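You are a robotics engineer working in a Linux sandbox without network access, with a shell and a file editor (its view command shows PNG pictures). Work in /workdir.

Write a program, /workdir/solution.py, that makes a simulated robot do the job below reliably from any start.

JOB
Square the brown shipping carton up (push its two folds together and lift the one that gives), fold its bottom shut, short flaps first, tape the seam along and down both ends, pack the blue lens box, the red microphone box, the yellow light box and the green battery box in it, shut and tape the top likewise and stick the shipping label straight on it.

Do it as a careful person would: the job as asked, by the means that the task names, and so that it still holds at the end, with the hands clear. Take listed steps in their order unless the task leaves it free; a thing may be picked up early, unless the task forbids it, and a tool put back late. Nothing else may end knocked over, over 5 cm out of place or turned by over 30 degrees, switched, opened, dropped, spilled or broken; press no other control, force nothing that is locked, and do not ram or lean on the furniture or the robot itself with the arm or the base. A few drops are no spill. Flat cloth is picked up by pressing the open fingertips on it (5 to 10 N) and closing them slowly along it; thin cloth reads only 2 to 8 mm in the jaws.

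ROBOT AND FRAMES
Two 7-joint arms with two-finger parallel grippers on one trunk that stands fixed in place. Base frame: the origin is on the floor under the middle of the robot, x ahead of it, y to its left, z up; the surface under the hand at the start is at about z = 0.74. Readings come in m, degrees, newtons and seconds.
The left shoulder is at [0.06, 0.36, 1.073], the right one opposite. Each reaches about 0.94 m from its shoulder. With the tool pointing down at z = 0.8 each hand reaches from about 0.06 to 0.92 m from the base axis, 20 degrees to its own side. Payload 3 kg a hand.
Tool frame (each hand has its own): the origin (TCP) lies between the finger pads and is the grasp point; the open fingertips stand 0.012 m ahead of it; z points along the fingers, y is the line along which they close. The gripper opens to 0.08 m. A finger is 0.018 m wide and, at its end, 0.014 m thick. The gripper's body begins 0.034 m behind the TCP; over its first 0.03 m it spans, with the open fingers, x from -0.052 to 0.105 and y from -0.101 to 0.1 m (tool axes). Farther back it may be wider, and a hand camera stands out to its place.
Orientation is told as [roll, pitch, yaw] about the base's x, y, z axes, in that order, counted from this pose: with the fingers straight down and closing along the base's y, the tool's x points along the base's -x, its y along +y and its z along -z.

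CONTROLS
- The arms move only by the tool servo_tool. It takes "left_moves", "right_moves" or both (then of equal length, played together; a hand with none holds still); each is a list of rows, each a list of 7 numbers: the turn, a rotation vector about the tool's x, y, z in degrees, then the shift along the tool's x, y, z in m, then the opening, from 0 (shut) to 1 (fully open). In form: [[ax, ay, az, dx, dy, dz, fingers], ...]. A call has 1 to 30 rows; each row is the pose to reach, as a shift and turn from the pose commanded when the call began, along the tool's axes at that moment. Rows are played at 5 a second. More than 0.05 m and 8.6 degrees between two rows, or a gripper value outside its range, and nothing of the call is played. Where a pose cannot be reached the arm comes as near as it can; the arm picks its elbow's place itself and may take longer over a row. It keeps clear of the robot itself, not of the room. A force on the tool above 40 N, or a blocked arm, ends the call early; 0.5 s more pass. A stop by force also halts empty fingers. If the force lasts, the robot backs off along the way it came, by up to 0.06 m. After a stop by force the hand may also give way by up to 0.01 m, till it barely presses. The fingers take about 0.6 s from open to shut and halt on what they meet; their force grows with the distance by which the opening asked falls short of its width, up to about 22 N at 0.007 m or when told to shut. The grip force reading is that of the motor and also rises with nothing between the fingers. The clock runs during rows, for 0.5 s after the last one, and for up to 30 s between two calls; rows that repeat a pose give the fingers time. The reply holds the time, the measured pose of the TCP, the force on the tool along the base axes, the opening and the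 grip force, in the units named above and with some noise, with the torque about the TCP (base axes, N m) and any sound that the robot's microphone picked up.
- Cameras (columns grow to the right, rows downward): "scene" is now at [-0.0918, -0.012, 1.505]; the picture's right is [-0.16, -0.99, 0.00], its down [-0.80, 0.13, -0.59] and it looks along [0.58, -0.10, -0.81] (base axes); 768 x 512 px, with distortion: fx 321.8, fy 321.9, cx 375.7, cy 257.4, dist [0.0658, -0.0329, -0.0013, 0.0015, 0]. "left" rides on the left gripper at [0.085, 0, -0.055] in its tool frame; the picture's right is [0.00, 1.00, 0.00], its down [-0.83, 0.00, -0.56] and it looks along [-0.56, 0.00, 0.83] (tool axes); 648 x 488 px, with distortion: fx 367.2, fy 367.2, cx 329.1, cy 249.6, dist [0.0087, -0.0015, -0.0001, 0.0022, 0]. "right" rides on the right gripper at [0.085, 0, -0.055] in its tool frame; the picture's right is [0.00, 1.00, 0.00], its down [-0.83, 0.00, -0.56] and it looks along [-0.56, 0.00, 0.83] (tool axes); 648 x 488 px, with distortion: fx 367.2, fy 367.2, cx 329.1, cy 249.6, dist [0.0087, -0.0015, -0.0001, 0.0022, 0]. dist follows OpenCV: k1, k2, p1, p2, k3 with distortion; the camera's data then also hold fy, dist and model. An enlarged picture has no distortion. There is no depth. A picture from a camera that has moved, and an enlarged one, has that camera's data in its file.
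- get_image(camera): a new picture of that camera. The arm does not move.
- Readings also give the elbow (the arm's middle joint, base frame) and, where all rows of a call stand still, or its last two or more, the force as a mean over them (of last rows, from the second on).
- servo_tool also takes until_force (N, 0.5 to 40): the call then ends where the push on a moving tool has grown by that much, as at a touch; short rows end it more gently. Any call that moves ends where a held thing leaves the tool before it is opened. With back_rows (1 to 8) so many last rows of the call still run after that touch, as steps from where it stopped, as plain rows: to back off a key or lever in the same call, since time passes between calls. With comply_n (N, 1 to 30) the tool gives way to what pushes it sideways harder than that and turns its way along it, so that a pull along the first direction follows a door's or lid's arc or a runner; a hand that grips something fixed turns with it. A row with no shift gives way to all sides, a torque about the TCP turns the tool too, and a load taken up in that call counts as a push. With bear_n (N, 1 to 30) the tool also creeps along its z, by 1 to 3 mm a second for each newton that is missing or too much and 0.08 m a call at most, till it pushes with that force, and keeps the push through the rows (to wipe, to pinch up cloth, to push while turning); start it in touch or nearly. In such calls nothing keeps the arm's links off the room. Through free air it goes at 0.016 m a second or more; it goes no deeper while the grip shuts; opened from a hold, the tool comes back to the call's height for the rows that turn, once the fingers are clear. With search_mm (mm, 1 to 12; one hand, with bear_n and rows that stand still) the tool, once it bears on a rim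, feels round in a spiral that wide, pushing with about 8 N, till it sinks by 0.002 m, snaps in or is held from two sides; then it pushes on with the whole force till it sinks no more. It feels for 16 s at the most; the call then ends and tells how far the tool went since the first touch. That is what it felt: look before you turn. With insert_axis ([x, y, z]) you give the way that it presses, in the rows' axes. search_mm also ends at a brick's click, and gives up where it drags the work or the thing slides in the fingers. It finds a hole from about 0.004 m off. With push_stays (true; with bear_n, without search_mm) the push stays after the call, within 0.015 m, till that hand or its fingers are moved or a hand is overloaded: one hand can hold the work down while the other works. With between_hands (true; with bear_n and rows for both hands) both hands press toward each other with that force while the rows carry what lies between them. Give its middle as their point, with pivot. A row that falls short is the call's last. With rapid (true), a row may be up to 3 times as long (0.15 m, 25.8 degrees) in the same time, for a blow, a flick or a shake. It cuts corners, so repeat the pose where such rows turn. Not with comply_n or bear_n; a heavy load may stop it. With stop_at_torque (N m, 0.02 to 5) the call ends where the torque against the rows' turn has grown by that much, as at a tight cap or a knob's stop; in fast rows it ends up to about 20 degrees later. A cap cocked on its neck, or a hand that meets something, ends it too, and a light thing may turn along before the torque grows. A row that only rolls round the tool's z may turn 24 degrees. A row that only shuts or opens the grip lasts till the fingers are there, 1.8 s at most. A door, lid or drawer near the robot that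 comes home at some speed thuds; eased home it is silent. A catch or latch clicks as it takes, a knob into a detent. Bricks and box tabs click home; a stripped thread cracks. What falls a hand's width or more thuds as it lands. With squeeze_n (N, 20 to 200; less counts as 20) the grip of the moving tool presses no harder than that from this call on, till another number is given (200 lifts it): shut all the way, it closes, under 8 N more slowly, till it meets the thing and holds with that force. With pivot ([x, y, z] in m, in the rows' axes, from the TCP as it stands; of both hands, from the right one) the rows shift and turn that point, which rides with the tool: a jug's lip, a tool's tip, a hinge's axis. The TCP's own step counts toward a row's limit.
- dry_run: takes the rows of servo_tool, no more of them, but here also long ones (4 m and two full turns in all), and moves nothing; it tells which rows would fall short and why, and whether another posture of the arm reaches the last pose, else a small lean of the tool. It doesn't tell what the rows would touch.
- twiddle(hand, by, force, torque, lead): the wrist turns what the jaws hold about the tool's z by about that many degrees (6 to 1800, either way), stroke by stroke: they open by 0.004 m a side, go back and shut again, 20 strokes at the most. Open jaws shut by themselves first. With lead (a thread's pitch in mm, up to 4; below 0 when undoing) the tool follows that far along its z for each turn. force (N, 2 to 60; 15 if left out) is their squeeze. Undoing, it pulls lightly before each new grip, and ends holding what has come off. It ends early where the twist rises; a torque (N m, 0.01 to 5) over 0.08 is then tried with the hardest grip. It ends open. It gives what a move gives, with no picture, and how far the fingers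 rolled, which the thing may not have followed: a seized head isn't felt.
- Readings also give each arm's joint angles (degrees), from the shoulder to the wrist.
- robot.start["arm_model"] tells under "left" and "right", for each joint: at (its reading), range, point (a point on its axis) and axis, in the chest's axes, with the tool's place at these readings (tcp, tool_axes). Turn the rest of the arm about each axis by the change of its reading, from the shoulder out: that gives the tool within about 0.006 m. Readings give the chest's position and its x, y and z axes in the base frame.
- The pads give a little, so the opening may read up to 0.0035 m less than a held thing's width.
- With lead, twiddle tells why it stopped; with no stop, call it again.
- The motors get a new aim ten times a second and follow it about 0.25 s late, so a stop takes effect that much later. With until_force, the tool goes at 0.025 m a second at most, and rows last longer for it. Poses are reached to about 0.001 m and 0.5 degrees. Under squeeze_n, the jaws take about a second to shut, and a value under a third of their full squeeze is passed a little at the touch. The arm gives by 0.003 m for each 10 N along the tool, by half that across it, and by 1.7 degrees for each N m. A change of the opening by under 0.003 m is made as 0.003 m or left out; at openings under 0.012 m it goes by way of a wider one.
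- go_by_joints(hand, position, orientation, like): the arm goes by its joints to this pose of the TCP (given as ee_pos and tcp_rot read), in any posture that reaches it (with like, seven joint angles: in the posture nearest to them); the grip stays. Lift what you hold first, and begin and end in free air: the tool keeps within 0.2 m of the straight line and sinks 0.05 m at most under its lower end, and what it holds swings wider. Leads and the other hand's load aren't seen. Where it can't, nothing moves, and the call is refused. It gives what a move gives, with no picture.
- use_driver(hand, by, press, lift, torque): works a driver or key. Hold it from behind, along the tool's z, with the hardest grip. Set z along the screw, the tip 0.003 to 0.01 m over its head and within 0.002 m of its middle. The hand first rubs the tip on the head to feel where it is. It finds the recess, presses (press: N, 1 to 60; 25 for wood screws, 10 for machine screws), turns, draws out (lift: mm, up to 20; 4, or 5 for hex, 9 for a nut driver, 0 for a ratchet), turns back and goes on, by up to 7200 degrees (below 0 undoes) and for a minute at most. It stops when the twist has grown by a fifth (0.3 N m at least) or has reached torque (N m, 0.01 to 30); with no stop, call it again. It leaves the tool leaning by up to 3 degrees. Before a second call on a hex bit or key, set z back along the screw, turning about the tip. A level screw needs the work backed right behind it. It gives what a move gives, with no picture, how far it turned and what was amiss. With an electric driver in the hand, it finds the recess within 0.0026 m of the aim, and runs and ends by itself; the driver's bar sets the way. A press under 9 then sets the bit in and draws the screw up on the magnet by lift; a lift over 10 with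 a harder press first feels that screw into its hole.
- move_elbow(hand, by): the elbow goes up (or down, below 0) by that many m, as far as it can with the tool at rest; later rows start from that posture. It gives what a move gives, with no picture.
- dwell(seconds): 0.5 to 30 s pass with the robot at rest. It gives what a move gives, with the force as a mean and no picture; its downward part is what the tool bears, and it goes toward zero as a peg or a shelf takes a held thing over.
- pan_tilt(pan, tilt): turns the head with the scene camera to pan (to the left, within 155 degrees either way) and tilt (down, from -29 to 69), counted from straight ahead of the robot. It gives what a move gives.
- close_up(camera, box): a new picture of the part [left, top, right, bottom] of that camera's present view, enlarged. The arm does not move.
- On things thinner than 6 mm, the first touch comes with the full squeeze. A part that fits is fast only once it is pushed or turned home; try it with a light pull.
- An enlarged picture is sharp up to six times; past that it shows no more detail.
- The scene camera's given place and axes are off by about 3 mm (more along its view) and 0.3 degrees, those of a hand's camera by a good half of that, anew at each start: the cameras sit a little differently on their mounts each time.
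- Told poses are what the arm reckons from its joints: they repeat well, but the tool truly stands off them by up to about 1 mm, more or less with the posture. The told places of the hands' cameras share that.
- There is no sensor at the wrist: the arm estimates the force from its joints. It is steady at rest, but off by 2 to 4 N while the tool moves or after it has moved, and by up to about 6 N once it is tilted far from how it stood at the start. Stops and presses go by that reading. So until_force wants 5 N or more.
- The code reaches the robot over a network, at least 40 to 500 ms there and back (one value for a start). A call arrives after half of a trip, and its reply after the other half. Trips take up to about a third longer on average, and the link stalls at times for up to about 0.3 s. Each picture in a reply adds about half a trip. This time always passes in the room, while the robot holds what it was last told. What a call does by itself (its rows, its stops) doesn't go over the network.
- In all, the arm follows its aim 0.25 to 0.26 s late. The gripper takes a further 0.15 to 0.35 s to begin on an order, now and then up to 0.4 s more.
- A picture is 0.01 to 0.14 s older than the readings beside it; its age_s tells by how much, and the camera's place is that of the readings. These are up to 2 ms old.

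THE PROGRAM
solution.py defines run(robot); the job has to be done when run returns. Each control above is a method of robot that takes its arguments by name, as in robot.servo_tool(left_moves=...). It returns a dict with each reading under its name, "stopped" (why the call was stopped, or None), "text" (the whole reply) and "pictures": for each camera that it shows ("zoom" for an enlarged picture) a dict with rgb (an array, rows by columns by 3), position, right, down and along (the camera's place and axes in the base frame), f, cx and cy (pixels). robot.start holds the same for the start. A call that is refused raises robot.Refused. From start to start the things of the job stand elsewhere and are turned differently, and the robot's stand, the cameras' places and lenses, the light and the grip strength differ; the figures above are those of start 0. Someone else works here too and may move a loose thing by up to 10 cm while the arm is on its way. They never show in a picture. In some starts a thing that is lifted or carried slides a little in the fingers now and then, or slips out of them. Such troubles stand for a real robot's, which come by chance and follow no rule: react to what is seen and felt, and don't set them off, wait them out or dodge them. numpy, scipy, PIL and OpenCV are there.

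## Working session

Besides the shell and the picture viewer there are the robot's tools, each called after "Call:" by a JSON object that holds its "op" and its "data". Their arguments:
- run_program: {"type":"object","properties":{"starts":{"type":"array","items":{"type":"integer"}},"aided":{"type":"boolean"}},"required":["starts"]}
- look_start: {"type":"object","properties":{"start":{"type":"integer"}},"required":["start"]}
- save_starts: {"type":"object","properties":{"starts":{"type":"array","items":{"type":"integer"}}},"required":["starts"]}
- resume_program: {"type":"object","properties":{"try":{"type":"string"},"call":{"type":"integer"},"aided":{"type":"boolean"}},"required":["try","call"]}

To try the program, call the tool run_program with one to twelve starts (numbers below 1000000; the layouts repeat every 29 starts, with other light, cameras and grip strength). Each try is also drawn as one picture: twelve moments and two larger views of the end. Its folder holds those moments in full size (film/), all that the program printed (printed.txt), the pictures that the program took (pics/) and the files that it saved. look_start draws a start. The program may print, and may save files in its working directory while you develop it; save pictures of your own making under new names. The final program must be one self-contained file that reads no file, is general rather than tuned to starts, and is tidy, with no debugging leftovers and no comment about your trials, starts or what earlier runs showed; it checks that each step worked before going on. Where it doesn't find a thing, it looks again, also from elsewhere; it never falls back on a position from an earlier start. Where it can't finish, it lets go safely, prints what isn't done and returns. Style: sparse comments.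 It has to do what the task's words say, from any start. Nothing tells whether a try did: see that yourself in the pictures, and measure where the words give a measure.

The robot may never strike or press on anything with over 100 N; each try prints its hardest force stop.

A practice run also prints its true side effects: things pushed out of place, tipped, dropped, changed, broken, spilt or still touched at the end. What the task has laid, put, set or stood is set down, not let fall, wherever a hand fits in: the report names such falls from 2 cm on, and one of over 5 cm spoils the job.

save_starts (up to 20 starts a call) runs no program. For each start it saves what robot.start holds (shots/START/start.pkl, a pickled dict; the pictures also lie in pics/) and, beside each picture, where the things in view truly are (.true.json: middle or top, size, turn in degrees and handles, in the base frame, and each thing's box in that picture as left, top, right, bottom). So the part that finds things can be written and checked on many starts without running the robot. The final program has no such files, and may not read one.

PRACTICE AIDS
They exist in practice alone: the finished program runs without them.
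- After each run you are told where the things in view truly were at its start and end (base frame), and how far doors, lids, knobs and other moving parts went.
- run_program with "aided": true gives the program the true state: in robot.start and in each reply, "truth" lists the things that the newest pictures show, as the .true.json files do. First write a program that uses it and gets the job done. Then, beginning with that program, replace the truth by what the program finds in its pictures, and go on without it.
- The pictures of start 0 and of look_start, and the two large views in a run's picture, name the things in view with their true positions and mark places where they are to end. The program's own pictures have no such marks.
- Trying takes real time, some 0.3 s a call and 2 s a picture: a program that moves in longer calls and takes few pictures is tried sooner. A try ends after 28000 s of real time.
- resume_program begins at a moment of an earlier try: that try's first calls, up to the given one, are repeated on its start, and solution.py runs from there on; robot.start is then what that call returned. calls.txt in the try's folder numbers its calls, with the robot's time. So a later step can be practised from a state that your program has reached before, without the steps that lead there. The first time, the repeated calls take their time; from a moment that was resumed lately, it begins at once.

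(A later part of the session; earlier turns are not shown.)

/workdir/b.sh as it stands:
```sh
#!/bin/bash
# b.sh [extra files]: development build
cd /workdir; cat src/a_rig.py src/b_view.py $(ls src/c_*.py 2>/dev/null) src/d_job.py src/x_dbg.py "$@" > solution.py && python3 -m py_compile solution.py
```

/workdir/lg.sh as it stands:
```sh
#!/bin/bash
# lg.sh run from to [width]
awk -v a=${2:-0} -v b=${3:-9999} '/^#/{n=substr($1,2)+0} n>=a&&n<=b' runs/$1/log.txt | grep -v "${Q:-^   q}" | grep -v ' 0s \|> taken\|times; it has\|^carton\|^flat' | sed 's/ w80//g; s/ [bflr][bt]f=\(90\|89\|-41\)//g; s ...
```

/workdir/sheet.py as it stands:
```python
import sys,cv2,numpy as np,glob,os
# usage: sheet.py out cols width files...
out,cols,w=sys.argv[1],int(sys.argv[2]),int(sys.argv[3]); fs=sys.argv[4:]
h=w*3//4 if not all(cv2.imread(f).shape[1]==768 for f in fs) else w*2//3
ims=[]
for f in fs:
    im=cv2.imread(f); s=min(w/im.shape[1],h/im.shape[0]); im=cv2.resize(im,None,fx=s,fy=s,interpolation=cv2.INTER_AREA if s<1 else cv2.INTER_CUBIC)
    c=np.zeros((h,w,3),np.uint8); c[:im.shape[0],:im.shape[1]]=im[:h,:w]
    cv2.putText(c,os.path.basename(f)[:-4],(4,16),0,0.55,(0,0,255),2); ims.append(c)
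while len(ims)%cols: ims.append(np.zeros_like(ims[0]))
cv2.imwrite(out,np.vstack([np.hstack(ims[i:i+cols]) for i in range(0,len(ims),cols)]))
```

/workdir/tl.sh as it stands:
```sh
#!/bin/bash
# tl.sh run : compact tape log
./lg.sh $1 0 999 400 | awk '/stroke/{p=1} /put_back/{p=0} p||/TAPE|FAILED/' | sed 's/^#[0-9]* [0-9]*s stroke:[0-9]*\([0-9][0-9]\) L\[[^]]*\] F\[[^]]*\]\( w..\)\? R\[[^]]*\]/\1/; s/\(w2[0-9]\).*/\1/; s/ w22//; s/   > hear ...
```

Call:
{"op": "resume_program", "data": {"try": "061_start102", "call": 269, "aided": true}}

```text
start 102: the program ran to its end; ended at 691 s after 40 calls; force stops 0; side effects: none; picture: runs/063_start102/film.png
truly, at the start (base frame, m): brown shipping carton middle [0.511, 0.067, 0.742], turned -102.0 degrees; blue lens box middle [0.563, 0.374, 0.766], turned -86.0 degrees; brown shipping carton inside top [0.467, 0.076, 0.823], turned -102.0 degrees; red microphone box middle [0.537, 0.286, 0.76], turned -2.0 degrees; yellow light box middle [0.43, 0.375, 0.759], turned 3.0 degrees; green battery box middle [0.413, 0.285, 0.758], turned -5.0 degrees; shipping label middle [0.561, -0.41, 0.825], turned -90.0 degrees; shallow goods tray middle [0.485, 0.331, 0.747], turned -90.0 degrees; brown shipping carton back top flap middle [0.569, -0.108, 0.751], turned to 0.0 degrees (shut 90.0, open 0.0); brown shipping carton back wall middle [0.479, -0.09, 0.751], turned to 178.0 degrees (shut 90.0, open 0.0); brown shipping carton left bottom flap middle [0.431, 0.114, 0.748], turned to 0.0 degrees (shut 90.0, open 0.0); red tape gun middle [0.5, -0.286, 0.779], turned 0.0 degrees; brown shipping carton left wall middle [0.517, 0.096, 0.748], turned to 2.0 degrees (shut 90.0, open 0.0); brown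 shipping carton front bottom flap middle [0.422, 0.085, 0.742], turned to 0.0 degrees (shut 90.0, open 0.0); brown shipping carton front top flap middle [0.601, 0.049, 0.742], turned to 0.0 degrees (shut 90.0, open 0.0); brown shipping carton back bottom flap middle [0.39, -0.072, 0.751], turned to 0.0 degrees (shut 90.0, open 0.0)
truly, at the end (base frame, m): brown shipping carton middle [0.517, 0.136, 0.792], turned 0.0 degrees; brown shipping carton front top flap middle [0.517, 0.095, 0.843], turned to 90.2 degrees (shut 90.0, open 0.0); brown shipping carton back top flap middle [0.521, 0.013, 0.843], turned to 90.2 degrees (shut 90.0, open 0.0); brown shipping carton back wall middle [0.521, -0.028, 0.792], turned to 91.3 degrees (shut 90.0, open 0.0); brown shipping carton left top flap middle [0.448, 0.054, 0.839], turned to 89.9 degrees (shut 90.0, open 0.0); brown shipping carton right top flap middle [0.59, 0.054, 0.839], turned to 89.9 degrees (shut 90.0, open 0.0); red tape gun middle [0.503, -0.287, 0.779], turned 0.0 degrees; shallow goods tray middle [0.485, 0.331, 0.747], turned -90.0 degrees; brown shipping carton left wall middle [0.407, 0.053, 0.792], turned to 88.7 degrees (shut 90.0, open 0.0); brown shipping carton right wall middle [0.631, 0.055, 0.792], turned to 88.7 degrees (shut 90.0, open 0.0); brown shipping carton back bottom flap middle [0.521, 0.013, 0.742], turned to 90.0 degrees (shut 90.0, open 0.0); packing tool board middle [0.501, -0.349, 0.745], turned -90.0 degrees; carton leaflet middle [0.854, 0.086, 0.873], turned -101.0 degrees
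truly, parts that move: brown shipping carton back top flap turns from 90 (shut) to 0 (open) degrees: 0 at the start, -83.8 to 90.3 on the way, 90.2 at the end; brown shipping carton back wall turns from 90 (shut) to 0 (open) degrees: 178 at the start, 45 to 178 on the way, 91.3 at the end; brown shipping carton left bottom flap turns from 90 (shut) to 0 (open) degrees: 0 at the start, 0 to 172 on the way, 89.7 at the end; brown shipping carton left wall turns from 90 (shut) to 0 (open) degrees: 2 at the start, 2 to 135 on the way, 88.7 at the end; brown shipping carton front bottom flap turns from 90 (shut) to 0 (open) degrees: 0 at the start, -1.5 to 90.4 on the way, 90 at the end; brown shipping carton front top flap turns from 90 (shut) to 0 (open) degrees: 0 at the start, -83.9 to 90.3 on the way, 90.2 at the end; brown shipping carton back bottom flap turns from 90 (shut) to 0 (open) degrees: 0 at the start, -1.5 to 90.4 on the way, 90 at the end; brown shipping carton left top flap turns from 90 (shut) to 0 (open) degrees: 0 at the start, 0 to 113 on the way, 89.9 at the end
```

```bash
cd /workdir && ./tl.sh 063_start102; ./lg.sh 063_start102 0 99 170 | grep -A12 "stroke:1063" | tail -22
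```

```text
48 F[1,-2,-2] 50 F[-2,-1,-1] 51 F[1,-4,-2] GUN [200. 155.] 53 F[-1,-2,0] 55 F[0,-2,-2] <rip, rip 57 F[0,-2,-2] 57 F[0,-3,5] <rip 59 F[2,-1,6] <rip, rip 60 F[-1,-3,7] 62 F[0,-2,6] 62 F[0,-3,6] <rip, rip, rip 63 F[1,-3,3] <rip, rip 65 F[2,-2,-1] 66 F[-4,-3,-4] <rip, rip 69 F[-2,-3,-2] <snap 72 F[1,-3,-3] 73 F[1,-2,-3] TAPE [1. 1.] TAPE [1. 1.] 
#17 624s stroke:1063 L[.517,.122,.86] F[-4,0,14] R[.425,.054,1.027] F[0,-3,6] w22  gun[.456,.054,1.005] y-1 t90
   > heard: rip, rip, rip
#18 628s stroke:1063 L[.517,.122,.86] F[-5,0,14] R[.29,.055,.984] F[1,-3,3] w22  gun[.328,.055,.979] y-1 t90
   > heard: rip, rip
#19 632s stroke:1065 L[.517,.122,.86] F[-5,0,14] R[.226,.056,.911] F[2,-2,-1] w22  gun[.264,.055,.92] y-1 t90
#20 638s stroke:1066 L[.52,.122,.86] F[1,0,12] R[.263,.055,.919] F[-4,-3,-4] w22  battery[.52,.016,.789] y1 t0 gun[.301,.056,.915] y0 t90 lens[.446,.066,.769] y176 t0 lig
   > heard: rip, rip
#21 641s stroke:1069 L[.52,.123,.86] F[1,0,12] R[.306,.055,.955] F[-2,-3,-2] w22  gun[.341,.055,.94] y0 t90
   > heard: snap
#22 644s stroke:1072 L[.519,.123,.86] F[1,0,13] R[.339,.054,1.08] F[1,-3,-3] w22  gun[.369,.055,1.056] y0 t90
#23 645s stroke:1073 L[.517,.122,.905] F[-1,-1,0] R[.339,.055,1.08] F[1,-2,-3] w22 
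#24 647s draw_tape:1033 L[.517,.244,1.033] F[0,0,1] R[.339,.054,1.079] F[0,-2,-3] w22 
#25 650s draw_tape:1034 L[.518,.243,1.033] F[0,0,2] R[.55,.054,1.111] F[0,-3,-3] w22  gun[.568,.054,1.077] y179 t90
#26 655s put_back:979 L[.518,.243,1.033] F[0,0,2] R[.489,-.22,1.11] F[0,0,-3] w22  gun[.526,-.212,1.102] y-15 t24
#27 659s put_back:979 L[.518,.243,1.033] F[0,0,2] R[.467,-.304,.819] F[1,2,-3] w22  gun[.502,-.287,.818] y0 t0
```

```bash
cd /workdir && ls runs/063_start102/pics/*.png; python3 sheet.py /tmp/s.png 2 640 $(ls runs/063_start102/pics/*.png | tail -3 | head -2)
```

```text
runs/063_start102/pics/314_right.png
runs/063_start102/pics/321_right.png
runs/063_start102/pics/347_left.png
runs/063_start102/pics/348_right.png
runs/063_start102/pics/350_left.png
runs/063_start102/pics/353_right.png
runs/063_start102/pics/356_scene.png
```

View /tmp/s.png

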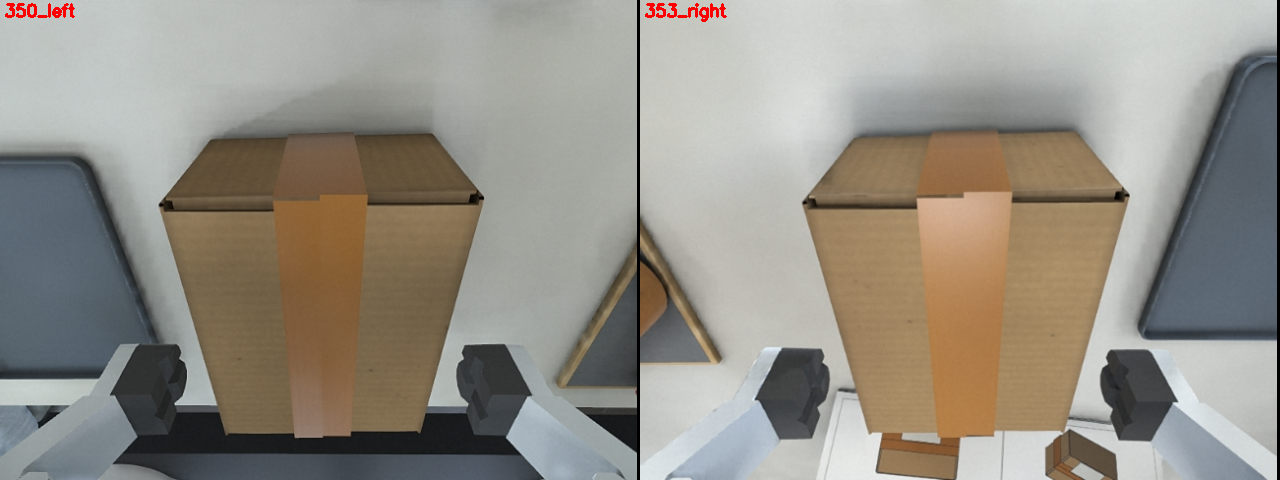

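```bash
cd /workdir
./b.sh
```

```text
(no output)
```

Call:
{"op": "run_program", "data": {"starts": [109,111,113,114,115], "aided": true}}

```text
start 109: the program ran to its end; ended at 943 s after 457 calls; force stops 0; side effects: none; picture: runs/064_start109/film.png
truly, at the start (base frame, m): brown shipping carton middle [0.5, 0.129, 0.742], turned -86.0 degrees; blue lens box middle [0.594, 0.415, 0.766], turned -89.0 degrees; brown shipping carton inside top [0.456, 0.126, 0.823], turned -86.0 degrees; red microphone box middle [0.562, 0.329, 0.76], turned -5.0 degrees; yellow light box middle [0.461, 0.425, 0.759], turned 0.0 degrees; green battery box middle [0.439, 0.336, 0.758], turned -8.0 degrees; shipping label middle [0.538, -0.367, 0.825], turned -93.0 degrees; shallow goods tray middle [0.513, 0.378, 0.747], turned -93.0 degrees; brown shipping carton back wall middle [0.512, -0.031, 0.751], turned to 178.0 degrees (shut 90.0, open 0.0); brown shipping carton back top flap middle [0.603, -0.024, 0.751], turned to 0.0 degrees (shut 90.0, open 0.0); brown shipping carton back bottom flap middle [0.421, -0.037, 0.751], turned to 0.0 degrees (shut 90.0, open 0.0); brown shipping carton front top flap middle [0.592, 0.135, 0.742], turned to 0.0 degrees (shut 90.0, open 0.0); brown shipping carton left wall middle [0.498, 0.159, 0.748], turned to 2.0 degrees (shut 90.0, open 0.0); brown shipping carton left top flap middle [0.585, 0.165, 0.748], turned to 0.0 degrees (shut 90.0, open 0.0); brown shipping carton front bottom flap middle [0.409, 0.122, 0.742], turned to 0.0 degrees (shut 90.0, open 0.0); brown shipping carton left bottom flap middle [0.411, 0.153, 0.748], turned to 0.0 degrees (shut 90.0, open 0.0)
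truly, at the end (base frame, m): brown shipping carton middle [0.548, 0.122, 0.792], turned 0.0 degrees; blue lens box middle [0.478, 0.053, 0.769], turned 176.0 degrees; brown shipping carton inside top [0.548, 0.041, 0.748], turned 0.0 degrees; red microphone box middle [0.555, 0.038, 0.759], turned -90.0 degrees; yellow light box middle [0.552, 0.069, 0.79], turned -90.0 degrees; green battery box middle [0.551, 0.003, 0.789], turned 0.0 degrees; shipping label middle [0.538, -0.367, 0.825], turned -94.0 degrees; brown shipping carton front top flap middle [0.548, 0.082, 0.843], turned to 90.2 degrees (shut 90.0, open 0.0); brown shipping carton back top flap middle [0.552, -0.001, 0.843], turned to 90.1 degrees (shut 90.0, open 0.0); brown shipping carton back wall middle [0.552, -0.041, 0.792], turned to 91.2 degrees (shut 90.0, open 0.0); brown shipping carton left top flap middle [0.479, 0.041, 0.839], turned to 89.9 degrees (shut 90.0, open 0.0); brown shipping carton right top flap middle [0.621, 0.04, 0.839], turned to 89.9 degrees (shut 90.0, open 0.0); red tape gun middle [0.495, -0.245, 0.779], turned -3.0 degrees; brown shipping carton right wall middle [0.662, 0.041, 0.792], turned to 88.8 degrees (shut 90.0, open 0.0); brown shipping carton left wall middle [0.438, 0.04, 0.792], turned to 88.8 degrees (shut 90.0, open 0.0); label feeder middle [0.564, -0.369, 0.787], turned -94.0 degrees
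truly, parts that move: brown shipping carton back wall turns from 90 (shut) to 0 (open) degrees: 178 at the start, 45 to 178 on the way, 91.2 at the end; brown shipping carton back top flap turns from 90 (shut) to 0 (open) degrees: 0 at the start, -83.3 to 90.3 on the way, 90.1 at the end; brown shipping carton back bottom flap turns from 90 (shut) to 0 (open) degrees: 0 at the start, -1.4 to 90.4 on the way, 90 at the end; brown shipping carton front top flap turns from 90 (shut) to 0 (open) degrees: 0 at the start, -83.1 to 90.3 on the way, 90.2 at the end; brown shipping carton left wall turns from 90 (shut) to 0 (open) degrees: 2 at the start, 2 to 135 on the way, 88.8 at the end; brown shipping carton left top flap turns from 90 (shut) to 0 (open) degrees: 0 at the start, 0 to 113 on the way, 89.9 at the end; brown shipping carton front bottom flap turns from 90 (shut) to 0 (open) degrees: 0 at the start, -1.5 to 90.4 on the way, 90 at the end; brown shipping carton left bottom flap turns from 90 (shut) to 0 (open) degrees: 0 at the start, 0 to 172 on the way, 89.7 at the end
failed: the tape gun was not found
failed: the tape is incomplete
failed: the tape gun has slid in the fingers
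failed: the tape gun has slid in the fingers
failed: the tape is incomplete
failed: the tape is incomplete
Stopped: the tape is incomplete. Not done: taping the top, laying the label on, pressing the label down.

start 111: the program ran to its end; ended at 678 s after 348 calls; force stops 0; side effects: none; picture: runs/064_start111/film.png
truly, at the start (base frame, m): brown shipping carton middle [0.589, 0.121, 0.742], turned -89.0 degrees; blue lens box middle [0.665, 0.431, 0.766], turned -87.0 degrees; brown shipping carton inside top [0.544, 0.12, 0.823], turned -89.0 degrees; red microphone box middle [0.637, 0.343, 0.76], turned -3.0 degrees; yellow light box middle [0.532, 0.435, 0.759], turned 2.0 degrees; green battery box middle [0.513, 0.345, 0.758], turned -6.0 degrees; shipping label middle [0.642, -0.353, 0.825], turned -91.0 degrees; shallow goods tray middle [0.586, 0.39, 0.747], turned -91.0 degrees; brown shipping carton back bottom flap middle [0.5, -0.04, 0.751], turned to 0.0 degrees (shut 90.0, open 0.0); brown shipping carton right bottom flap middle [0.505, -0.071, 0.745], turned to -0.0 degrees (shut 90.0, open 0.0); brown shipping carton back wall middle [0.592, -0.039, 0.751], turned to 178.0 degrees (shut 90.0, open 0.0); brown shipping carton front bottom flap middle [0.498, 0.119, 0.742], turned to 0.0 degrees (shut 90.0, open 0.0); brown shipping carton left bottom flap middle [0.501, 0.15, 0.748], turned to 0.0 degrees (shut 90.0, open 0.0); brown shipping carton left wall middle [0.588, 0.151, 0.748], turned to 2.0 degrees (shut 90.0, open 0.0); red tape gun middle [0.584, -0.228, 0.779], turned -1.0 degrees; brown shipping carton left top flap middle [0.676, 0.153, 0.748], turned to 0.0 degrees (shut 90.0, open 0.0)
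truly, at the end (base frame, m): brown shipping carton middle [0.548, 0.122, 0.792], turned 0.0 degrees; blue lens box middle [0.477, 0.054, 0.769], turned 178.0 degrees; brown shipping carton inside top [0.548, 0.041, 0.748], turned 0.0 degrees; red microphone box middle [0.556, 0.039, 0.759], turned -90.0 degrees; yellow light box middle [0.554, 0.071, 0.79], turned -90.0 degrees; green battery box middle [0.552, 0.001, 0.789], turned 0.0 degrees; shipping label middle [0.525, 0.001, 0.845], turned -90.0 degrees; brown shipping carton back top flap middle [0.552, -0.001, 0.843], turned to 90.1 degrees (shut 90.0, open 0.0); brown shipping carton front top flap middle [0.548, 0.082, 0.843], turned to 90.2 degrees (shut 90.0, open 0.0); brown shipping carton back wall middle [0.552, -0.041, 0.792], turned to 91.3 degrees (shut 90.0, open 0.0); red tape gun middle [0.586, -0.226, 0.779], turned -2.0 degrees; brown shipping carton right top flap middle [0.621, 0.04, 0.839], turned to 89.9 degrees (shut 90.0, open 0.0); brown shipping carton left top flap middle [0.479, 0.041, 0.839], turned to 89.9 degrees (shut 90.0, open 0.0); packing tool board middle [0.583, -0.29, 0.745], turned -91.0 degrees; brown shipping carton right wall middle [0.662, 0.041, 0.792], turned to 88.7 degrees (shut 90.0, open 0.0); brown shipping carton back bottom flap middle [0.552, -0.001, 0.742], turned to 90.0 degrees (shut 90.0, open 0.0)
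truly, parts that move: brown shipping carton back bottom flap turns from 90 (shut) to 0 (open) degrees: 0 at the start, 0 to 90.4 on the way, 90 at the end; brown shipping carton right bottom flap turns from 90 (shut) to 0 (open) degrees: -0 at the start, -0 to 172 on the way, 89.7 at the end; brown shipping carton back wall turns from 90 (shut) to 0 (open) degrees: 178 at the start, 45 to 178 on the way, 91.3 at the end; brown shipping carton front bottom flap turns from 90 (shut) to 0 (open) degrees: 0 at the start, 0 to 90.4 on the way, 90 at the end; brown shipping carton left bottom flap turns from 90 (shut) to 0 (open) degrees: 0 at the start, 0 to 172 on the way, 89.7 at the end; brown shipping carton left wall turns from 90 (shut) to 0 (open) degrees: 2 at the start, 2 to 135 on the way, 88.7 at the end; brown shipping carton left top flap turns from 90 (shut) to 0 (open) degrees: 0 at the start, 0 to 111.4 on the way, 89.9 at the end; brown shipping carton back top flap turns from 90 (shut) to 0 (open) degrees: 0 at the start, -83.5 to 90.3 on the way, 90.1 at the end
failed: the tape gun has slid in the fingers
The carton is packed, taped and labelled.

start 113: the program ran to its end; ended at 656 s after 321 calls; force stops 0; side effects: none; picture: runs/064_start113/film.png
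truly, at the start (base frame, m): brown shipping carton middle [0.454, 0.06, 0.742], turned -102.0 degrees; blue lens box middle [0.534, 0.336, 0.766], turned -87.0 degrees; brown shipping carton inside top [0.41, 0.07, 0.823], turned -102.0 degrees; red microphone box middle [0.507, 0.249, 0.76], turned -3.0 degrees; yellow light box middle [0.401, 0.34, 0.759], turned 2.0 degrees; green battery box middle [0.383, 0.251, 0.758], turned -6.0 degrees; shipping label middle [0.513, -0.447, 0.825], turned -91.0 degrees; shallow goods tray middle [0.455, 0.296, 0.747], turned -91.0 degrees; brown shipping carton back top flap middle [0.509, -0.115, 0.751], turned to 0.0 degrees (shut 90.0, open 0.0); brown shipping carton back wall middle [0.42, -0.096, 0.751], turned to 178.0 degrees (shut 90.0, open 0.0); brown shipping carton front top flap middle [0.543, 0.041, 0.742], turned to 0.0 degrees (shut 90.0, open 0.0); brown shipping carton left top flap middle [0.546, 0.071, 0.748], turned to 0.0 degrees (shut 90.0, open 0.0); red tape gun middle [0.455, -0.322, 0.779], turned -1.0 degrees; carton leaflet middle [0.777, 0.026, 0.873], turned -86.0 degrees; brown shipping carton back bottom flap middle [0.331, -0.077, 0.751], turned to 0.0 degrees (shut 90.0, open 0.0); brown shipping carton left wall middle [0.46, 0.09, 0.748], turned to 2.0 degrees (shut 90.0, open 0.0)
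truly, at the end (base frame, m): brown shipping carton middle [0.465, 0.154, 0.792], turned 0.0 degrees; blue lens box middle [0.393, 0.084, 0.769], turned 176.0 degrees; brown shipping carton inside top [0.465, 0.073, 0.748], turned 0.0 degrees; red microphone box middle [0.47, 0.071, 0.759], turned -89.0 degrees; yellow light box middle [0.468, 0.103, 0.79], turned -90.0 degrees; green battery box middle [0.467, 0.034, 0.789], turned 1.0 degrees; shipping label middle [0.439, 0.033, 0.845], turned -90.0 degrees; brown shipping carton back top flap middle [0.468, 0.031, 0.843], turned to 90.1 degrees (shut 90.0, open 0.0); brown shipping carton front top flap middle [0.465, 0.114, 0.843], turned to 90.2 degrees (shut 90.0, open 0.0); brown shipping carton back wall middle [0.468, -0.009, 0.792], turned to 91.3 degrees (shut 90.0, open 0.0); brown shipping carton right top flap middle [0.538, 0.072, 0.839], turned to 89.9 degrees (shut 90.0, open 0.0); brown shipping carton left top flap middle [0.396, 0.073, 0.839], turned to 89.9 degrees (shut 90.0, open 0.0); shallow goods tray middle [0.455, 0.296, 0.747], turned -91.0 degrees; brown shipping carton right wall middle [0.579, 0.072, 0.792], turned to 88.7 degrees (shut 90.0, open 0.0); red tape gun middle [0.459, -0.323, 0.779], turned -1.0 degrees; brown shipping carton back bottom flap middle [0.468, 0.031, 0.742], turned to 90.0 degrees (shut 90.0, open 0.0)
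truly, parts that move: brown shipping carton back top flap turns from 90 (shut) to 0 (open) degrees: 0 at the start, -83.4 to 90.3 on the way, 90.1 at the end; brown shipping carton back wall turns from 90 (shut) to 0 (open) degrees: 178 at the start, 45 to 178 on the way, 91.3 at the end; brown shipping carton front top flap turns from 90 (shut) to 0 (open) degrees: 0 at the start, -83 to 90.3 on the way, 90.2 at the end; brown shipping carton left top flap turns from 90 (shut) to 0 (open) degrees: 0 at the start, 0 to 111.4 on the way, 89.9 at the end; brown shipping carton back bottom flap turns from 90 (shut) to 0 (open) degrees: 0 at the start, -1.4 to 90.4 on the way, 90 at the end; brown shipping carton left wall turns from 90 (shut) to 0 (open) degrees: 2 at the start, 2 to 135 on the way, 88.7 at the end; brown shipping carton right top flap turns from 90 (shut) to 0 (open) degrees: -0 at the start, -0 to 111.1 on the way, 89.9 at the end; brown shipping carton right wall turns from 90 (shut) to 0 (open) degrees: 2 at the start, 2 to 135 on the way, 88.7 at the end
The carton is packed, taped and labelled.

start 114: the program ran to its end; ended at 663 s after 315 calls; force stops 0; side effects: none; picture: runs/064_start114/film.png
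truly, at the start (base frame, m): brown shipping carton middle [0.492, 0.061, 0.742], turned -94.0 degrees; blue lens box middle [0.583, 0.371, 0.766], turned -88.0 degrees; brown shipping carton inside top [0.448, 0.064, 0.823], turned -94.0 degrees; red microphone box middle [0.554, 0.284, 0.76], turned -4.0 degrees; yellow light box middle [0.45, 0.377, 0.759], turned 1.0 degrees; green battery box middle [0.43, 0.288, 0.758], turned -7.0 degrees; shipping label middle [0.546, -0.413, 0.825], turned -92.0 degrees; brown shipping carton back top flap middle [0.572, -0.105, 0.751], turned to 0.0 degrees (shut 90.0, open 0.0); brown shipping carton back wall middle [0.48, -0.099, 0.751], turned to 178.0 degrees (shut 90.0, open 0.0); red tape gun middle [0.49, -0.286, 0.779], turned -2.0 degrees; shallow goods tray middle [0.504, 0.331, 0.747], turned -92.0 degrees; brown shipping carton back bottom flap middle [0.389, -0.092, 0.751], turned to 0.0 degrees (shut 90.0, open 0.0); brown shipping carton front top flap middle [0.583, 0.054, 0.742], turned to 0.0 degrees (shut 90.0, open 0.0); packing tool board middle [0.489, -0.348, 0.745], turned -92.0 degrees; carton leaflet middle [0.811, -0.041, 0.873], turned -86.0 degrees; brown shipping carton left top flap middle [0.582, 0.085, 0.748], turned to 0.0 degrees (shut 90.0, open 0.0)
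truly, at the end (base frame, m): brown shipping carton middle [0.497, 0.142, 0.792], turned 0.0 degrees; blue lens box middle [0.425, 0.072, 0.769], turned 178.0 degrees; brown shipping carton inside top [0.497, 0.06, 0.748], turned 0.0 degrees; red microphone box middle [0.504, 0.058, 0.759], turned -90.0 degrees; yellow light box middle [0.502, 0.09, 0.79], turned -90.0 degrees; green battery box middle [0.5, 0.021, 0.789], turned 0.0 degrees; shipping label middle [0.472, 0.022, 0.845], turned -91.0 degrees; brown shipping carton back top flap middle [0.501, 0.019, 0.843], turned to 90.1 degrees (shut 90.0, open 0.0); brown shipping carton front top flap middle [0.497, 0.101, 0.843], turned to 90.2 degrees (shut 90.0, open 0.0); brown shipping carton back wall middle [0.5, -0.022, 0.792], turned to 91.3 degrees (shut 90.0, open 0.0); brown shipping carton right top flap middle [0.57, 0.059, 0.839], turned to 89.9 degrees (shut 90.0, open 0.0); brown shipping carton left top flap middle [0.428, 0.061, 0.839], turned to 89.9 degrees (shut 90.0, open 0.0); red tape gun middle [0.493, -0.285, 0.779], turned -2.0 degrees; shallow goods tray middle [0.504, 0.331, 0.747], turned -92.0 degrees; brown shipping carton right wall middle [0.611, 0.06, 0.792], turned to 88.7 degrees (shut 90.0, open 0.0); brown shipping carton back bottom flap middle [0.501, 0.019, 0.742], turned to 90.0 degrees (shut 90.0, open 0.0)
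truly, parts that move: brown shipping carton back top flap turns from 90 (shut) to 0 (open) degrees: 0 at the start, -83.8 to 90.3 on the way, 90.1 at the end; brown shipping carton back wall turns from 90 (shut) to 0 (open) degrees: 178 at the start, 45 to 178 on the way, 91.3 at the end; brown shipping carton back bottom flap turns from 90 (shut) to 0 (open) degrees: 0 at the start, 0 to 90.4 on the way, 90 at the end; brown shipping carton front top flap turns from 90 (shut) to 0 (open) degrees: 0 at the start, -83.5 to 90.3 on the way, 90.2 at the end; brown shipping carton left top flap turns from 90 (shut) to 0 (open) degrees: 0 at the start, 0 to 111.9 on the way, 89.9 at the end; brown shipping carton right wall turns from 90 (shut) to 0 (open) degrees: 2 at the start, 2 to 135 on the way, 88.7 at the end; brown shipping carton left wall turns from 90 (shut) to 0 (open) degrees: 2 at the start, 2 to 135 on the way, 88.7 at the end; brown shipping carton left bottom flap turns from 90 (shut) to 0 (open) degrees: 0 at the start, 0 to 172 on the way, 89.7 at the end
The carton is packed, taped and labelled.

start 115: the program ran to its end; ended at 710 s after 321 calls; force stops 0; side effects: none; picture: runs/064_start115/film.png
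truly, at the start (base frame, m): brown shipping carton middle [0.459, 0.097, 0.742], turned -95.0 degrees; blue lens box middle [0.517, 0.386, 0.766], turned -87.0 degrees; brown shipping carton inside top [0.415, 0.101, 0.823], turned -95.0 degrees; red microphone box middle [0.49, 0.299, 0.76], turned -3.0 degrees; yellow light box middle [0.384, 0.39, 0.759], turned 2.0 degrees; green battery box middle [0.366, 0.3, 0.758], turned -6.0 degrees; shipping label middle [0.501, -0.398, 0.825], turned -91.0 degrees; brown shipping carton back wall middle [0.445, -0.062, 0.751], turned to 178.0 degrees (shut 90.0, open 0.0); brown shipping carton back top flap middle [0.536, -0.07, 0.751], turned to 0.0 degrees (shut 90.0, open 0.0); brown shipping carton back bottom flap middle [0.354, -0.054, 0.751], turned to 0.0 degrees (shut 90.0, open 0.0); red tape gun middle [0.442, -0.273, 0.779], turned -1.0 degrees; brown shipping carton front top flap middle [0.55, 0.089, 0.742], turned to 0.0 degrees (shut 90.0, open 0.0); brown shipping carton left wall middle [0.462, 0.127, 0.748], turned to 2.0 degrees (shut 90.0, open 0.0); brown shipping carton left top flap middle [0.549, 0.119, 0.748], turned to 0.0 degrees (shut 90.0, open 0.0); brown shipping carton front bottom flap middle [0.368, 0.106, 0.742], turned to 0.0 degrees (shut 90.0, open 0.0); brown shipping carton left bottom flap middle [0.375, 0.135, 0.748], turned to 0.0 degrees (shut 90.0, open 0.0)
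truly, at the end (base frame, m): brown shipping carton middle [0.477, 0.149, 0.792], turned 0.0 degrees; blue lens box middle [0.404, 0.08, 0.769], turned 178.0 degrees; brown shipping carton inside top [0.477, 0.067, 0.748], turned 0.0 degrees; red microphone box middle [0.483, 0.067, 0.759], turned -90.0 degrees; yellow light box middle [0.481, 0.099, 0.79], turned -89.0 degrees; green battery box middle [0.48, 0.028, 0.789], turned 1.0 degrees; shipping label middle [0.452, 0.027, 0.845], turned -90.0 degrees; brown shipping carton back top flap middle [0.479, 0.026, 0.843], turned to 90.1 degrees (shut 90.0, open 0.0); brown shipping carton front top flap middle [0.477, 0.108, 0.843], turned to 90.2 degrees (shut 90.0, open 0.0); brown shipping carton back wall middle [0.479, -0.015, 0.792], turned to 91.1 degrees (shut 90.0, open 0.0); brown shipping carton right top flap middle [0.549, 0.066, 0.839], turned to 89.9 degrees (shut 90.0, open 0.0); brown shipping carton left top flap middle [0.407, 0.068, 0.839], turned to 89.9 degrees (shut 90.0, open 0.0); red tape gun middle [0.445, -0.271, 0.779], turned -1.0 degrees; shallow goods tray middle [0.439, 0.345, 0.747], turned -91.0 degrees; brown shipping carton right wall middle [0.59, 0.067, 0.792], turned to 88.9 degrees (shut 90.0, open 0.0); brown shipping carton back bottom flap middle [0.479, 0.026, 0.742], turned to 90.0 degrees (shut 90.0, open 0.0)
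truly, parts that move: brown shipping carton back wall turns from 90 (shut) to 0 (open) degrees: 178 at the start, 45 to 178 on the way, 91.1 at the end; brown shipping carton back top flap turns from 90 (shut) to 0 (open) degrees: 0 at the start, -83.7 to 90.3 on the way, 90.1 at the end; brown shipping carton back bottom flap turns from 90 (shut) to 0 (open) degrees: 0 at the start, 0 to 90.4 on the way, 90 at the end; brown shipping carton front top flap turns from 90 (shut) to 0 (open) degrees: 0 at the start, -83.3 to 90.3 on the way, 90.2 at the end; brown shipping carton left wall turns from 90 (shut) to 0 (open) degrees: 2 at the start, 2 to 135 on the way, 88.9 at the end; brown shipping carton left top flap turns from 90 (shut) to 0 (open) degrees: 0 at the start, 0 to 111.5 on the way, 89.9 at the end; brown shipping carton front bottom flap turns from 90 (shut) to 0 (open) degrees: 0 at the start, 0 to 90.4 on the way, 90 at the end; brown shipping carton left bottom flap turns from 90 (shut) to 0 (open) degrees: 0 at the start, 0 to 172 on the way, 89.7 at the end
The carton is packed, taped and labelled.
```

```bash
cd /workdir && ./tl.sh 064_start109 | sed 's/GUN/\nGUN/g' | cut -c1-600; echo; ./tl.sh 064_start111 | sed 's/GUN/\nGUN/g' | cut -c1-600; ./lg.sh 064_start109 0 999 170 | grep -B1 -A1 "GUN\|tape gun" | grep -v "^--" | sed 's/L\[[^]]*\] F\[[^]]*\]//; s/[bflr]t[f]=[0-9]*//g' | head -70
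```

```text
 FAILED the tape gun was not found 48 F[1,2,-4] 51 F[1,3,-4] 
GUN [194. 149.5] 53 F[2,3,-4] 55 F[1,3,-5] <rip 57 F[1,3,-5] 57 F[2,2,4] <rip 59 F[4,2,3] <rip, rip 60 F[1,2,5] 62 F[1,3,4] 62 F[2,3,4] 63 F[3,1,4] <rip, rip 63 F[3,2,-1] <rip, rip 65 F[2,3,-5] 66 F[1,2,-5] <rip, rip 69 F[0,3,-5] 69 F[1,4,-5] 69 F[1,3,-5] 72 F[0,2,-6] <snap 73 F[2,4,-6] TAPE [1. .3] FAILED the tape is incomplete 48 F[1,3,-4] 51 F[2,4,-2] 51 F[2,4,-3] 
GUN [189.5 146. ] 53 F[1,3,-4] 55 F[3,4,-5] <rip 57 F[3,4,-5] 57 F[2,4,4] <rip 59 F[4,2,5] <rip, rip 60 F[2,3,5] 62 F[2,2,6] 62 F[2,2,5] 63 F[2,2,2] <rip, rip 63 F[3,3,0] <rip, rip 65 F[2,4,-3] 66 F[1,4,-5] w23 <rip, rip 69 F[1,2,-6] w23 69 F[0,3,-5] w23 69 F[1,4,-5] w23 72 F[1,3,-6] <snap 73 F[1,3,-5] TAPE [1. .8] TAPE [1. 1.] 48 F[1,2,-4] 50 F[2,2,-5] 51 F[2,2,-4] 51 F[2,2,-5] 
GUN [206.5 155. ] FAILED the tape gun has slid in the fingers 48 F[1,2,-5] 50 F[0,3,-4] 51 F[0,2,-4] 51 F[1,3,-4] 51 F[0,3,-4] 
GUN [206. 155.] FAILED the tape gun has slid in the fingers 48 F[3,3,-6] 50 F[1,4,-5] 51 F[2,4,-4] 
GUN [199.5 152. ] 53 F[3,3,-5] 55 F[1,2,-6] <rip 57 F[1,2,-6] 57 F[4,3,3] <rip 59 F[4,4,5] <rip, rip 60 F[1,2,5] 62 F[2,2,4] 63 F[4,4,2] <rip, rip, rip 63 F[2,4,2] <rip, rip 65 F[2,2,-4] 66 F[2,3,-6] w23 <rip, rip, snap, rip 69 F[1,3,-6] w23 69 F[0,2,-5] w23 69 F[1,2,-5] w23 72 F[1,3,-5] <snap 73 F[2,4,-5] TAPE [1. .4] FAILED the tape is incomplete 48 F[1,2,-6] 50 F[1,3,-5] 51 F[2,3,-6] 
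GUN [194. 149.] 53 F[1,3,-4] 55 F[2,3,-5] <rip 57 F[2,3,-5] 57 F[3,3,5] <rip 59 F[4,3,4] <rip, rip 60 F[2,2,6] 62 F[3,3,5] 62 F[4,3,6] 63 F[4,3,2] <rip, rip, rip 63 F[3,3,-1] <rip, rip 65 F[3,2,-4] 66 F[0,3,-6] w23 <rip, rip, snap, rip 69 F[1,3,-6] w23 69 F[0,3,-5] w23 69 F[1,3,-4] w23 72 F[1,3,-5] <snap 73 F[1,3,-5] TAPE [1. .4] FAILED the tape is incomplete 

48 F[1,2,-5] 50 F[2,1,-6] 51 F[0,2,-7] 51 F[0,1,-6] 51 F[0,2,-6] 
GUN [235. 172.] FAILED the tape gun has slid in the fingers 48 F[1,2,-5] 50 F[1,1,-4] 51 F[0,2,-3] 51 F[0,2,-4] 
GUN [198. 151.] 53 F[0,1,-3] 55 F[0,1,-4] <rip, rip 57 F[0,1,-4] 57 F[0,2,3] 59 F[2,0,4] <rip, rip 60 F[1,2,4] 62 F[1,3,3] 62 F[2,3,4] 63 F[3,3,6] <rip, rip 63 F[1,2,3] <rip, rip 65 F[2,0,-4] 66 F[-3,3,-5] <rip, rip 69 F[-3,1,-8] <snap 72 F[1,3,-5] 73 F[0,2,-5] TAPE [1. 1.] TAPE [1. 1.] 48 F[0,3,-5] 50 F[0,1,-4] 51 F[1,2,-4] 
GUN [183.5 142.5] 53 F[0,2,-5] 55 F[1,2,-3] <rip, rip 57 F[1,2,-3] 57 F[1,1,3] 59 F[1,0,5] <rip, rip 60 F[2,2,5] 62 F[0,1,5] 62 F[0,2,4] 63 F[2,2,6] <rip, rip, rip 63 F[0,2,2] <rip, rip 65 F[2,1,-5] 66 F[-6,1,-5] <rip, rip 69 F[-3,4,-5] <snap 72 F[0,0,-5] 73 F[1,2,-4] TAPE [1. 1.] TAPE [1. 1.] 
   SEE flat carton .99 from guess [-49.  50.   5.] err [-4.2  .6  .6] 
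   SEE tape gun .42 NONE
   FAILED the tape gun was not found
#7 8s rise:664  R[.45,-.4,1.149] F[0,2,-1]  
   SEE flat carton .99 from guess [-47.  52.   4.] err [-3.1  2.4  .4] 
   SEE tape gun .90 from guess [-54.  -3.  -4.] err [-7.9  4.1 -.5] 
   SEE blue lens box 1.00 from guess [85. 38. -0.] err [-6.3  4.8 -1.1] 
#72 128s seek:676  R[.449,-.251,.929] F[0,0,0] w48  bbf=44 fbf=43 lbf=93
   SEE tape gun .93 from guess [ 7. -5. -0.] err [-.8 -.6 -.6] 
#74 130s seek:678  R[.456,-.256,.828] F[0,1,-1] w48  bbf=44 fbf=43 lbf=93
   SEE tape gun .82 from guess [ 2. -0. -0.] err [ .8 -.9 -.8] 
#76 133s pick:971  g0 R[.457,-.256,.779] F[0,2,0] w48 g0  bbf=44 fbf=43 lbf=93
#77 135s pick:972  g0 R[.457,-.256,.779] F[0,2,0] w22 g22  bbf=44 fbf=43 lbf=93
   GUN [190.5 147.5]
#79 137s tape:1000  R[.457,-.256,.829] F[0,2,-5] w22  bbf=44 fbf=43 gun[.485,-.24,.828] y-4 t1 lbf=93
   GUN [192.  147.5]
#81 142s tape:1003  R[.457,-.256,1.079] F[0,0,-6] w22  bbf=44 fbf=43 gun[.486,-.24,1.079] y-4 t1 lbf=93
#87 155s stroke:1051  w67 R[.74,.039,1.191] F[1,3,-4] w22  lbf=93
   GUN [194.  149.5]
#89 158s stroke:1053  w67 R[.74,.039,1.044] F[2,3,-4] w22  gun[.752,.041,1.013] y169 t91 lbf=93
#123 240s seek:676  R[.458,-.256,.93] F[-1,0,0] w48  lbf=93 rbf=92
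   SEE tape gun .91 from guess [ 1. -0.  0.] err [-.4 -.5  .2] 
#125 242s seek:678  R[.458,-.256,.83] F[0,1,0] w48  lbf=93 rbf=92
   SEE tape gun .82 from guess [ 1. -1. -0.] err [ .7 -1.3  .1] 
#127 245s pick:971  g0 R[.459,-.257,.78] F[0,1,0] w48 g0  lbf=93 rbf=92
#128 247s pick:972  g0 R[.459,-.257,.78] F[-1,1,0] w22 g22  lbf=93 rbf=92
   GUN [186. 145.]
#130 249s tape:1000  R[.459,-.257,.829] F[1,1,-6] w22  gun[.487,-.241,.828] y-4 t1 lbf=93 rbf=92
   GUN [187. 144.]
#132 254s tape:1003  R[.459,-.258,1.08] F[1,0,-6] w22  gun[.488,-.242,1.079] y-4 t1 lbf=93 rbf=92
#138 267s stroke:1051  w68 R[.741,.042,1.192] F[2,4,-3] w22  lbf=93 rbf=92
   GUN [189.5 146. ]
#140 270s stroke:1053  w68 R[.741,.042,1.045] F[1,3,-4] w22  gun[.754,.044,1.014] y173 t91 lbf=93 rbf=92
#299 591s seek:676  R[.459,-.257,.929] F[0,2,0] w48     
   SEE tape gun .91 from guess [ 1. -0.  0.] err [-.7 -.6  .2] 
#301 592s seek:678  R[.459,-.258,.83] F[0,1,0] w48    
   SEE tape gun .82 from guess [ 1. -1. -0.] err [ .6 -1.2  0. ] 
#303 596s pick:971  g0 R[.46,-.258,.779] F[-1,1,0] w48 g0    
#304 598s pick:972  g0 R[.46,-.258,.779] F[-1,1,0] w22 g21    
   GUN [189. 146.]
#306 600s tape:1000  R[.461,-.258,.83] F[0,1,-5] w22    gun[.49,-.241,.828] y-3 t2 
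   GUN [196. 149.]
#308 605s tape:1003  R[.46,-.258,1.08] F[1,2,-5] w22    gun[.49,-.243,1.078] y-4 t3 
#314 618s stroke:1051  w67 R[.74,.039,1.112] F[2,2,-5] w22 
   GUN [206.5 155. ]
   FAILED the tape gun has slid in the fingers
#316 622s draw_tape:1030  w67 R[.739,.039,1.233] F[1,3,-5] w22  gun[.751,.042,1.201] y153 t94
#329 653s seek:676  R[.461,-.258,.93] F[-1,2,0] w48     
   SEE tape gun .92 from guess [-0. -0.  0.] err [-.1  .1 -.6] 
#331 655s seek:678  R[.46,-.258,.83] F[0,1,0] w48     
   SEE tape gun .82 from guess [ 2. -1. -0.] err [ 1.7 -.7 -.8] 
#333 659s pick:971  g0 R[.462,-.259,.779] F[1,1,1] w48 g0     
#334 661s pick:972  g0 R[.462,-.259,.779] F[0,2,1] w22 g22     
   GUN [188. 145.]
#336 663s tape:1000  R[.462,-.259,.83] F[1,2,-5] w22    gun[.491,-.242,.828] y-3 t3  
   GUN [200. 152.]
#338 668s tape:1003  R[.462,-.26,1.079] F[-1,1,-6] w22    gun[.491,-.244,1.077] y-4 t4  
#343 680s stroke:1051  w67 R[.74,.04,1.112] F[0,3,-4] w22 
   GUN [206. 155.]
   FAILED the tape gun has slid in the fingers
#345 683s draw_tape:1030  w67 R[.74,.039,1.232] F[1,4,-5] w22  gun[.752,.043,1.202] y155 t93
#359 716s seek:676  R[.462,-.259,.929] F[0,3,1] w48     
   SEE tape gun .92 from guess [-0. -1.  0.] err [-.7 -.3 -.4] 
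#361 718s seek:678  R[.462,-.259,.829] F[0,1,0] w48     
   SEE tape gun .81 from guess [ 2. -0. -0.] err [ 1.  -.8 -.6] 
#363 722s pick:971  g0 R[.464,-.26,.779] F[0,2,1] w48 g0     
#364 724s pick:972  g0 R[.464,-.259,.779] F[0,2,1] w22 g22     
   GUN [189.  146.5]
#366 726s tape:1000  R[.464,-.26,.829] F[2,3,-6] w22    gun[.492,-.243,.829] y-3 t1  
   GUN [195. 149.]
```

```bash
cd /workdir && ./lg.sh 064_start109 87 106 200 | sed 's/ [bflr][bt]f=[0-9]*//g'; echo; ./lg.sh 064_start111 0 999 200 | awk '/stroke:1053/{c++} c==1' | head -26 | sed 's/ [bflr][bt]f=[0-9]*//g'; python3 -c "
import json,glob
f=sorted(glob.glob('runs/064_start109/pics/*_right.true.json'));print(len(f))
"; ls runs/064_start109/ runs/064_start109/pics | head -40
```

```text
#87 155s stroke:1051 L[.487,.04,.938] F[0,1,13] w67 R[.74,.039,1.191] F[1,3,-4] w22 
   GUN [194.  149.5]
#89 158s stroke:1053 L[.487,.04,.938] F[0,1,13] w67 R[.74,.039,1.044] F[2,3,-4] w22  gun[.752,.041,1.013] y169 t91
#90 163s stroke:1055 L[.487,.04,.938] F[-1,2,13] w67 R[.704,.039,1.108] F[1,3,-5] w22  gun[.717,.041,1.076] y167 t92
   > heard: rip
#91 164s stroke:1057 L[.487,.04,.938] F[-1,2,13] w67 R[.704,.039,1.108] F[1,3,-5] w22 
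#92 166s stroke:1057 L[.487,.04,.938] F[0,2,13] w67 R[.705,.04,1.102] F[2,2,4] w22  gun[.717,.042,1.069] y169 t91
   > heard: rip
#93 169s stroke:1059 L[.487,.04,.938] F[0,2,13] w67 R[.616,.04,1.108] F[4,2,3] w22  gun[.633,.042,1.078] y40 t91
   > heard: rip, rip
#94 173s stroke:1060 L[.551,.13,.975] F[0,2,-1] R[.616,.041,1.108] F[1,2,5] w22  gun[.633,.042,1.078] y44 t91
#95 175s stroke:1062 L[.551,.109,.944] F[0,2,0] R[.616,.041,1.108] F[1,3,4] w22 
#96 176s stroke:1062 L[.551,.11,.939] F[-3,2,12] R[.616,.04,1.108] F[2,3,4] w22 
#97 180s stroke:1063 L[.551,.11,.939] F[-2,2,12] R[.459,.042,1.101] F[3,1,4] w22  gun[.487,.043,1.083] y2 t91
   > heard: rip, rip
#98 184s stroke:1063 L[.551,.11,.939] F[-3,2,12] R[.326,.042,1.059] F[3,2,-1] w22  gun[.358,.042,1.057] y0 t90
   > heard: rip, rip
#99 188s stroke:1065 L[.551,.11,.939] F[-3,2,12] R[.263,.043,.988] F[2,3,-5] w22 q4!8  gun[.294,.043,.998] y0 t90
#100 193s stroke:1066 L[.553,.11,.939] F[1,2,10] R[.3,.043,.995] F[1,2,-5] w22  C[.555,.123,.871] y-180 t90 gun[.333,.043,.994] y0 t90
   > heard: rip, rip
#101 196s stroke:1069 L[.552,.11,.939] F[0,2,11] R[.341,.042,1.031] F[0,3,-5] w22  gun[.372,.042,1.02] y-1 t90
#102 198s stroke:1069 L[.552,.11,.939] F[1,2,10] R[.357,.042,1.04] F[1,4,-5] w22  gun[.386,.042,1.025] y-1 t90
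#103 199s stroke:1069 L[.552,.11,.939] F[1,2,10] R[.371,.041,1.047] F[1,3,-5] w22  gun[.399,.042,1.029] y-1 t90
#104 202s stroke:1072 L[.552,.11,.939] F[1,2,10] R[.372,.042,1.154] F[0,2,-6] w22  gun[.399,.042,1.134] y-1 t90
   > heard: snap
#105 203s stroke:1073 L[.551,.11,.983] F[0,1,-1] R[.372,.042,1.154] F[2,4,-6] w22 
#106 204s draw_tape:1033 L[.552,.231,1.112] F[0,2,-1] R[.372,.042,1.154] F[2,3,-5] w22 

#113 204s stroke:1053 L[.485,.04,.938] F[-2,0,15] w67 R[.738,.041,1.044] F[0,1,-3] w22  gun[.751,.043,1.013] y161 t92
#114 208s stroke:1055 L[.484,.04,.938] F[-3,0,15] w67 R[.703,.041,1.108] F[0,1,-4] w22  gun[.716,.044,1.077] y161 t92
   > heard: rip, rip
#115 209s stroke:1057 L[.484,.04,.938] F[-3,0,15] w67 R[.703,.041,1.108] F[0,1,-4] w22 
#116 211s stroke:1057 L[.484,.04,.938] F[-3,0,15] w67 R[.703,.041,1.101] F[0,2,3] w22  gun[.716,.044,1.07] y162 t92
#117 214s stroke:1059 L[.484,.04,.938] F[-3,0,15] w67 R[.615,.041,1.107] F[2,0,4] w22  gun[.633,.044,1.079] y53 t92
   > heard: rip, rip
#118 218s stroke:1060 L[.548,.13,.974] F[0,2,1] R[.615,.041,1.107] F[1,2,4] w22  gun[.632,.044,1.078] y56 t92
#119 219s stroke:1062 L[.549,.11,.944] F[0,1,2] R[.615,.041,1.107] F[1,3,3] w22 
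#120 221s stroke:1062 L[.549,.11,.939] F[-2,1,14] R[.615,.041,1.107] F[2,3,4] w22 
#121 222s stroke:1062 L[.549,.11,.939] F[-3,1,16] R[.615,.041,1.107] F[2,3,4] w22 
#122 226s stroke:1063 L[.549,.11,.939] F[-3,2,16] R[.457,.042,1.102] F[3,3,6] w22  gun[.485,.044,1.084] y5 t92
   > heard: rip, rip
#123 229s stroke:1063 L[.549,.11,.939] F[-3,1,17] R[.324,.043,1.06] F[1,2,3] w22  gun[.358,.045,1.057] y3 t91
   > heard: rip, rip
#124 233s stroke:1065 L[.549,.11,.939] F[-3,1,17] R[.261,.043,.989] F[2,0,-4] w22 q4!8  gun[.294,.045,.998] y2 t91
#125 238s stroke:1066 L[.551,.111,.939] F[4,1,14] R[.297,.043,.994] F[-3,3,-5] w22  gun[.331,.045,.994] y3 t91
   > heard: rip, rip
#126 241s stroke:1069 L[.551,.111,.939] F[4,1,14] R[.338,.042,1.03] F[-3,1,-8] w22  gun[.371,.044,1.019] y3 t92
   > heard: snap
#127 244s stroke:1072 L[.551,.111,.939] F[3,2,14] R[.37,.042,1.154] F[1,3,-5] w22  gun[.398,.044,1.135] y5 t92
#128 245s stroke:1073 L[.548,.111,.983] F[-1,2,0] R[.37,.042,1.154] F[0,2,-5] w22 
#129 247s draw_tape:1033 L[.548,.232,1.112] F[1,-1,-1] R[.371,.042,1.154] F[2,2,-4] w22 
#130 249s draw_tape:1034 L[.549,.232,1.112] F[2,0,0] R[.58,.042,1.187] F[0,0,-6] w22  gun[.597,.044,1.157] y93 t92
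#131 256s put_back:979 L[.549,.232,1.112] F[1,-1,1] R[.553,-.243,.819] F[0,-1,-2] w22  gun[.583,-.226,.815] y-2 t6
#132 259s put_back:980 L[.549,.232,1.112] F[1,-1,1] R[.554,-.244,.781] F[-1,-1,-1] w22  gun[.584,-.227,.78] y-2 t0
0
runs/064_start109/:
calls.txt
film
film.png
log.txt
looks.jsonl
pics
printed.txt
solution.py
states.pkl

runs/064_start109/pics:
000_left.json
000_left.png
000_right.json
000_right.png
000_scene.json
000_scene.png
005_scene.json
005_scene.png
006_zoom.json
006_zoom.png
011_scene.json
011_scene.png
012_zoom.json
012_zoom.png
013_left.json
013_left.png
014_right.json
014_right.png
018_right.json
018_right.png
020_left.json
020_left.png
021_right.json
021_right.png
031_left.json
031_left.png
032_right.json
032_right.png
```

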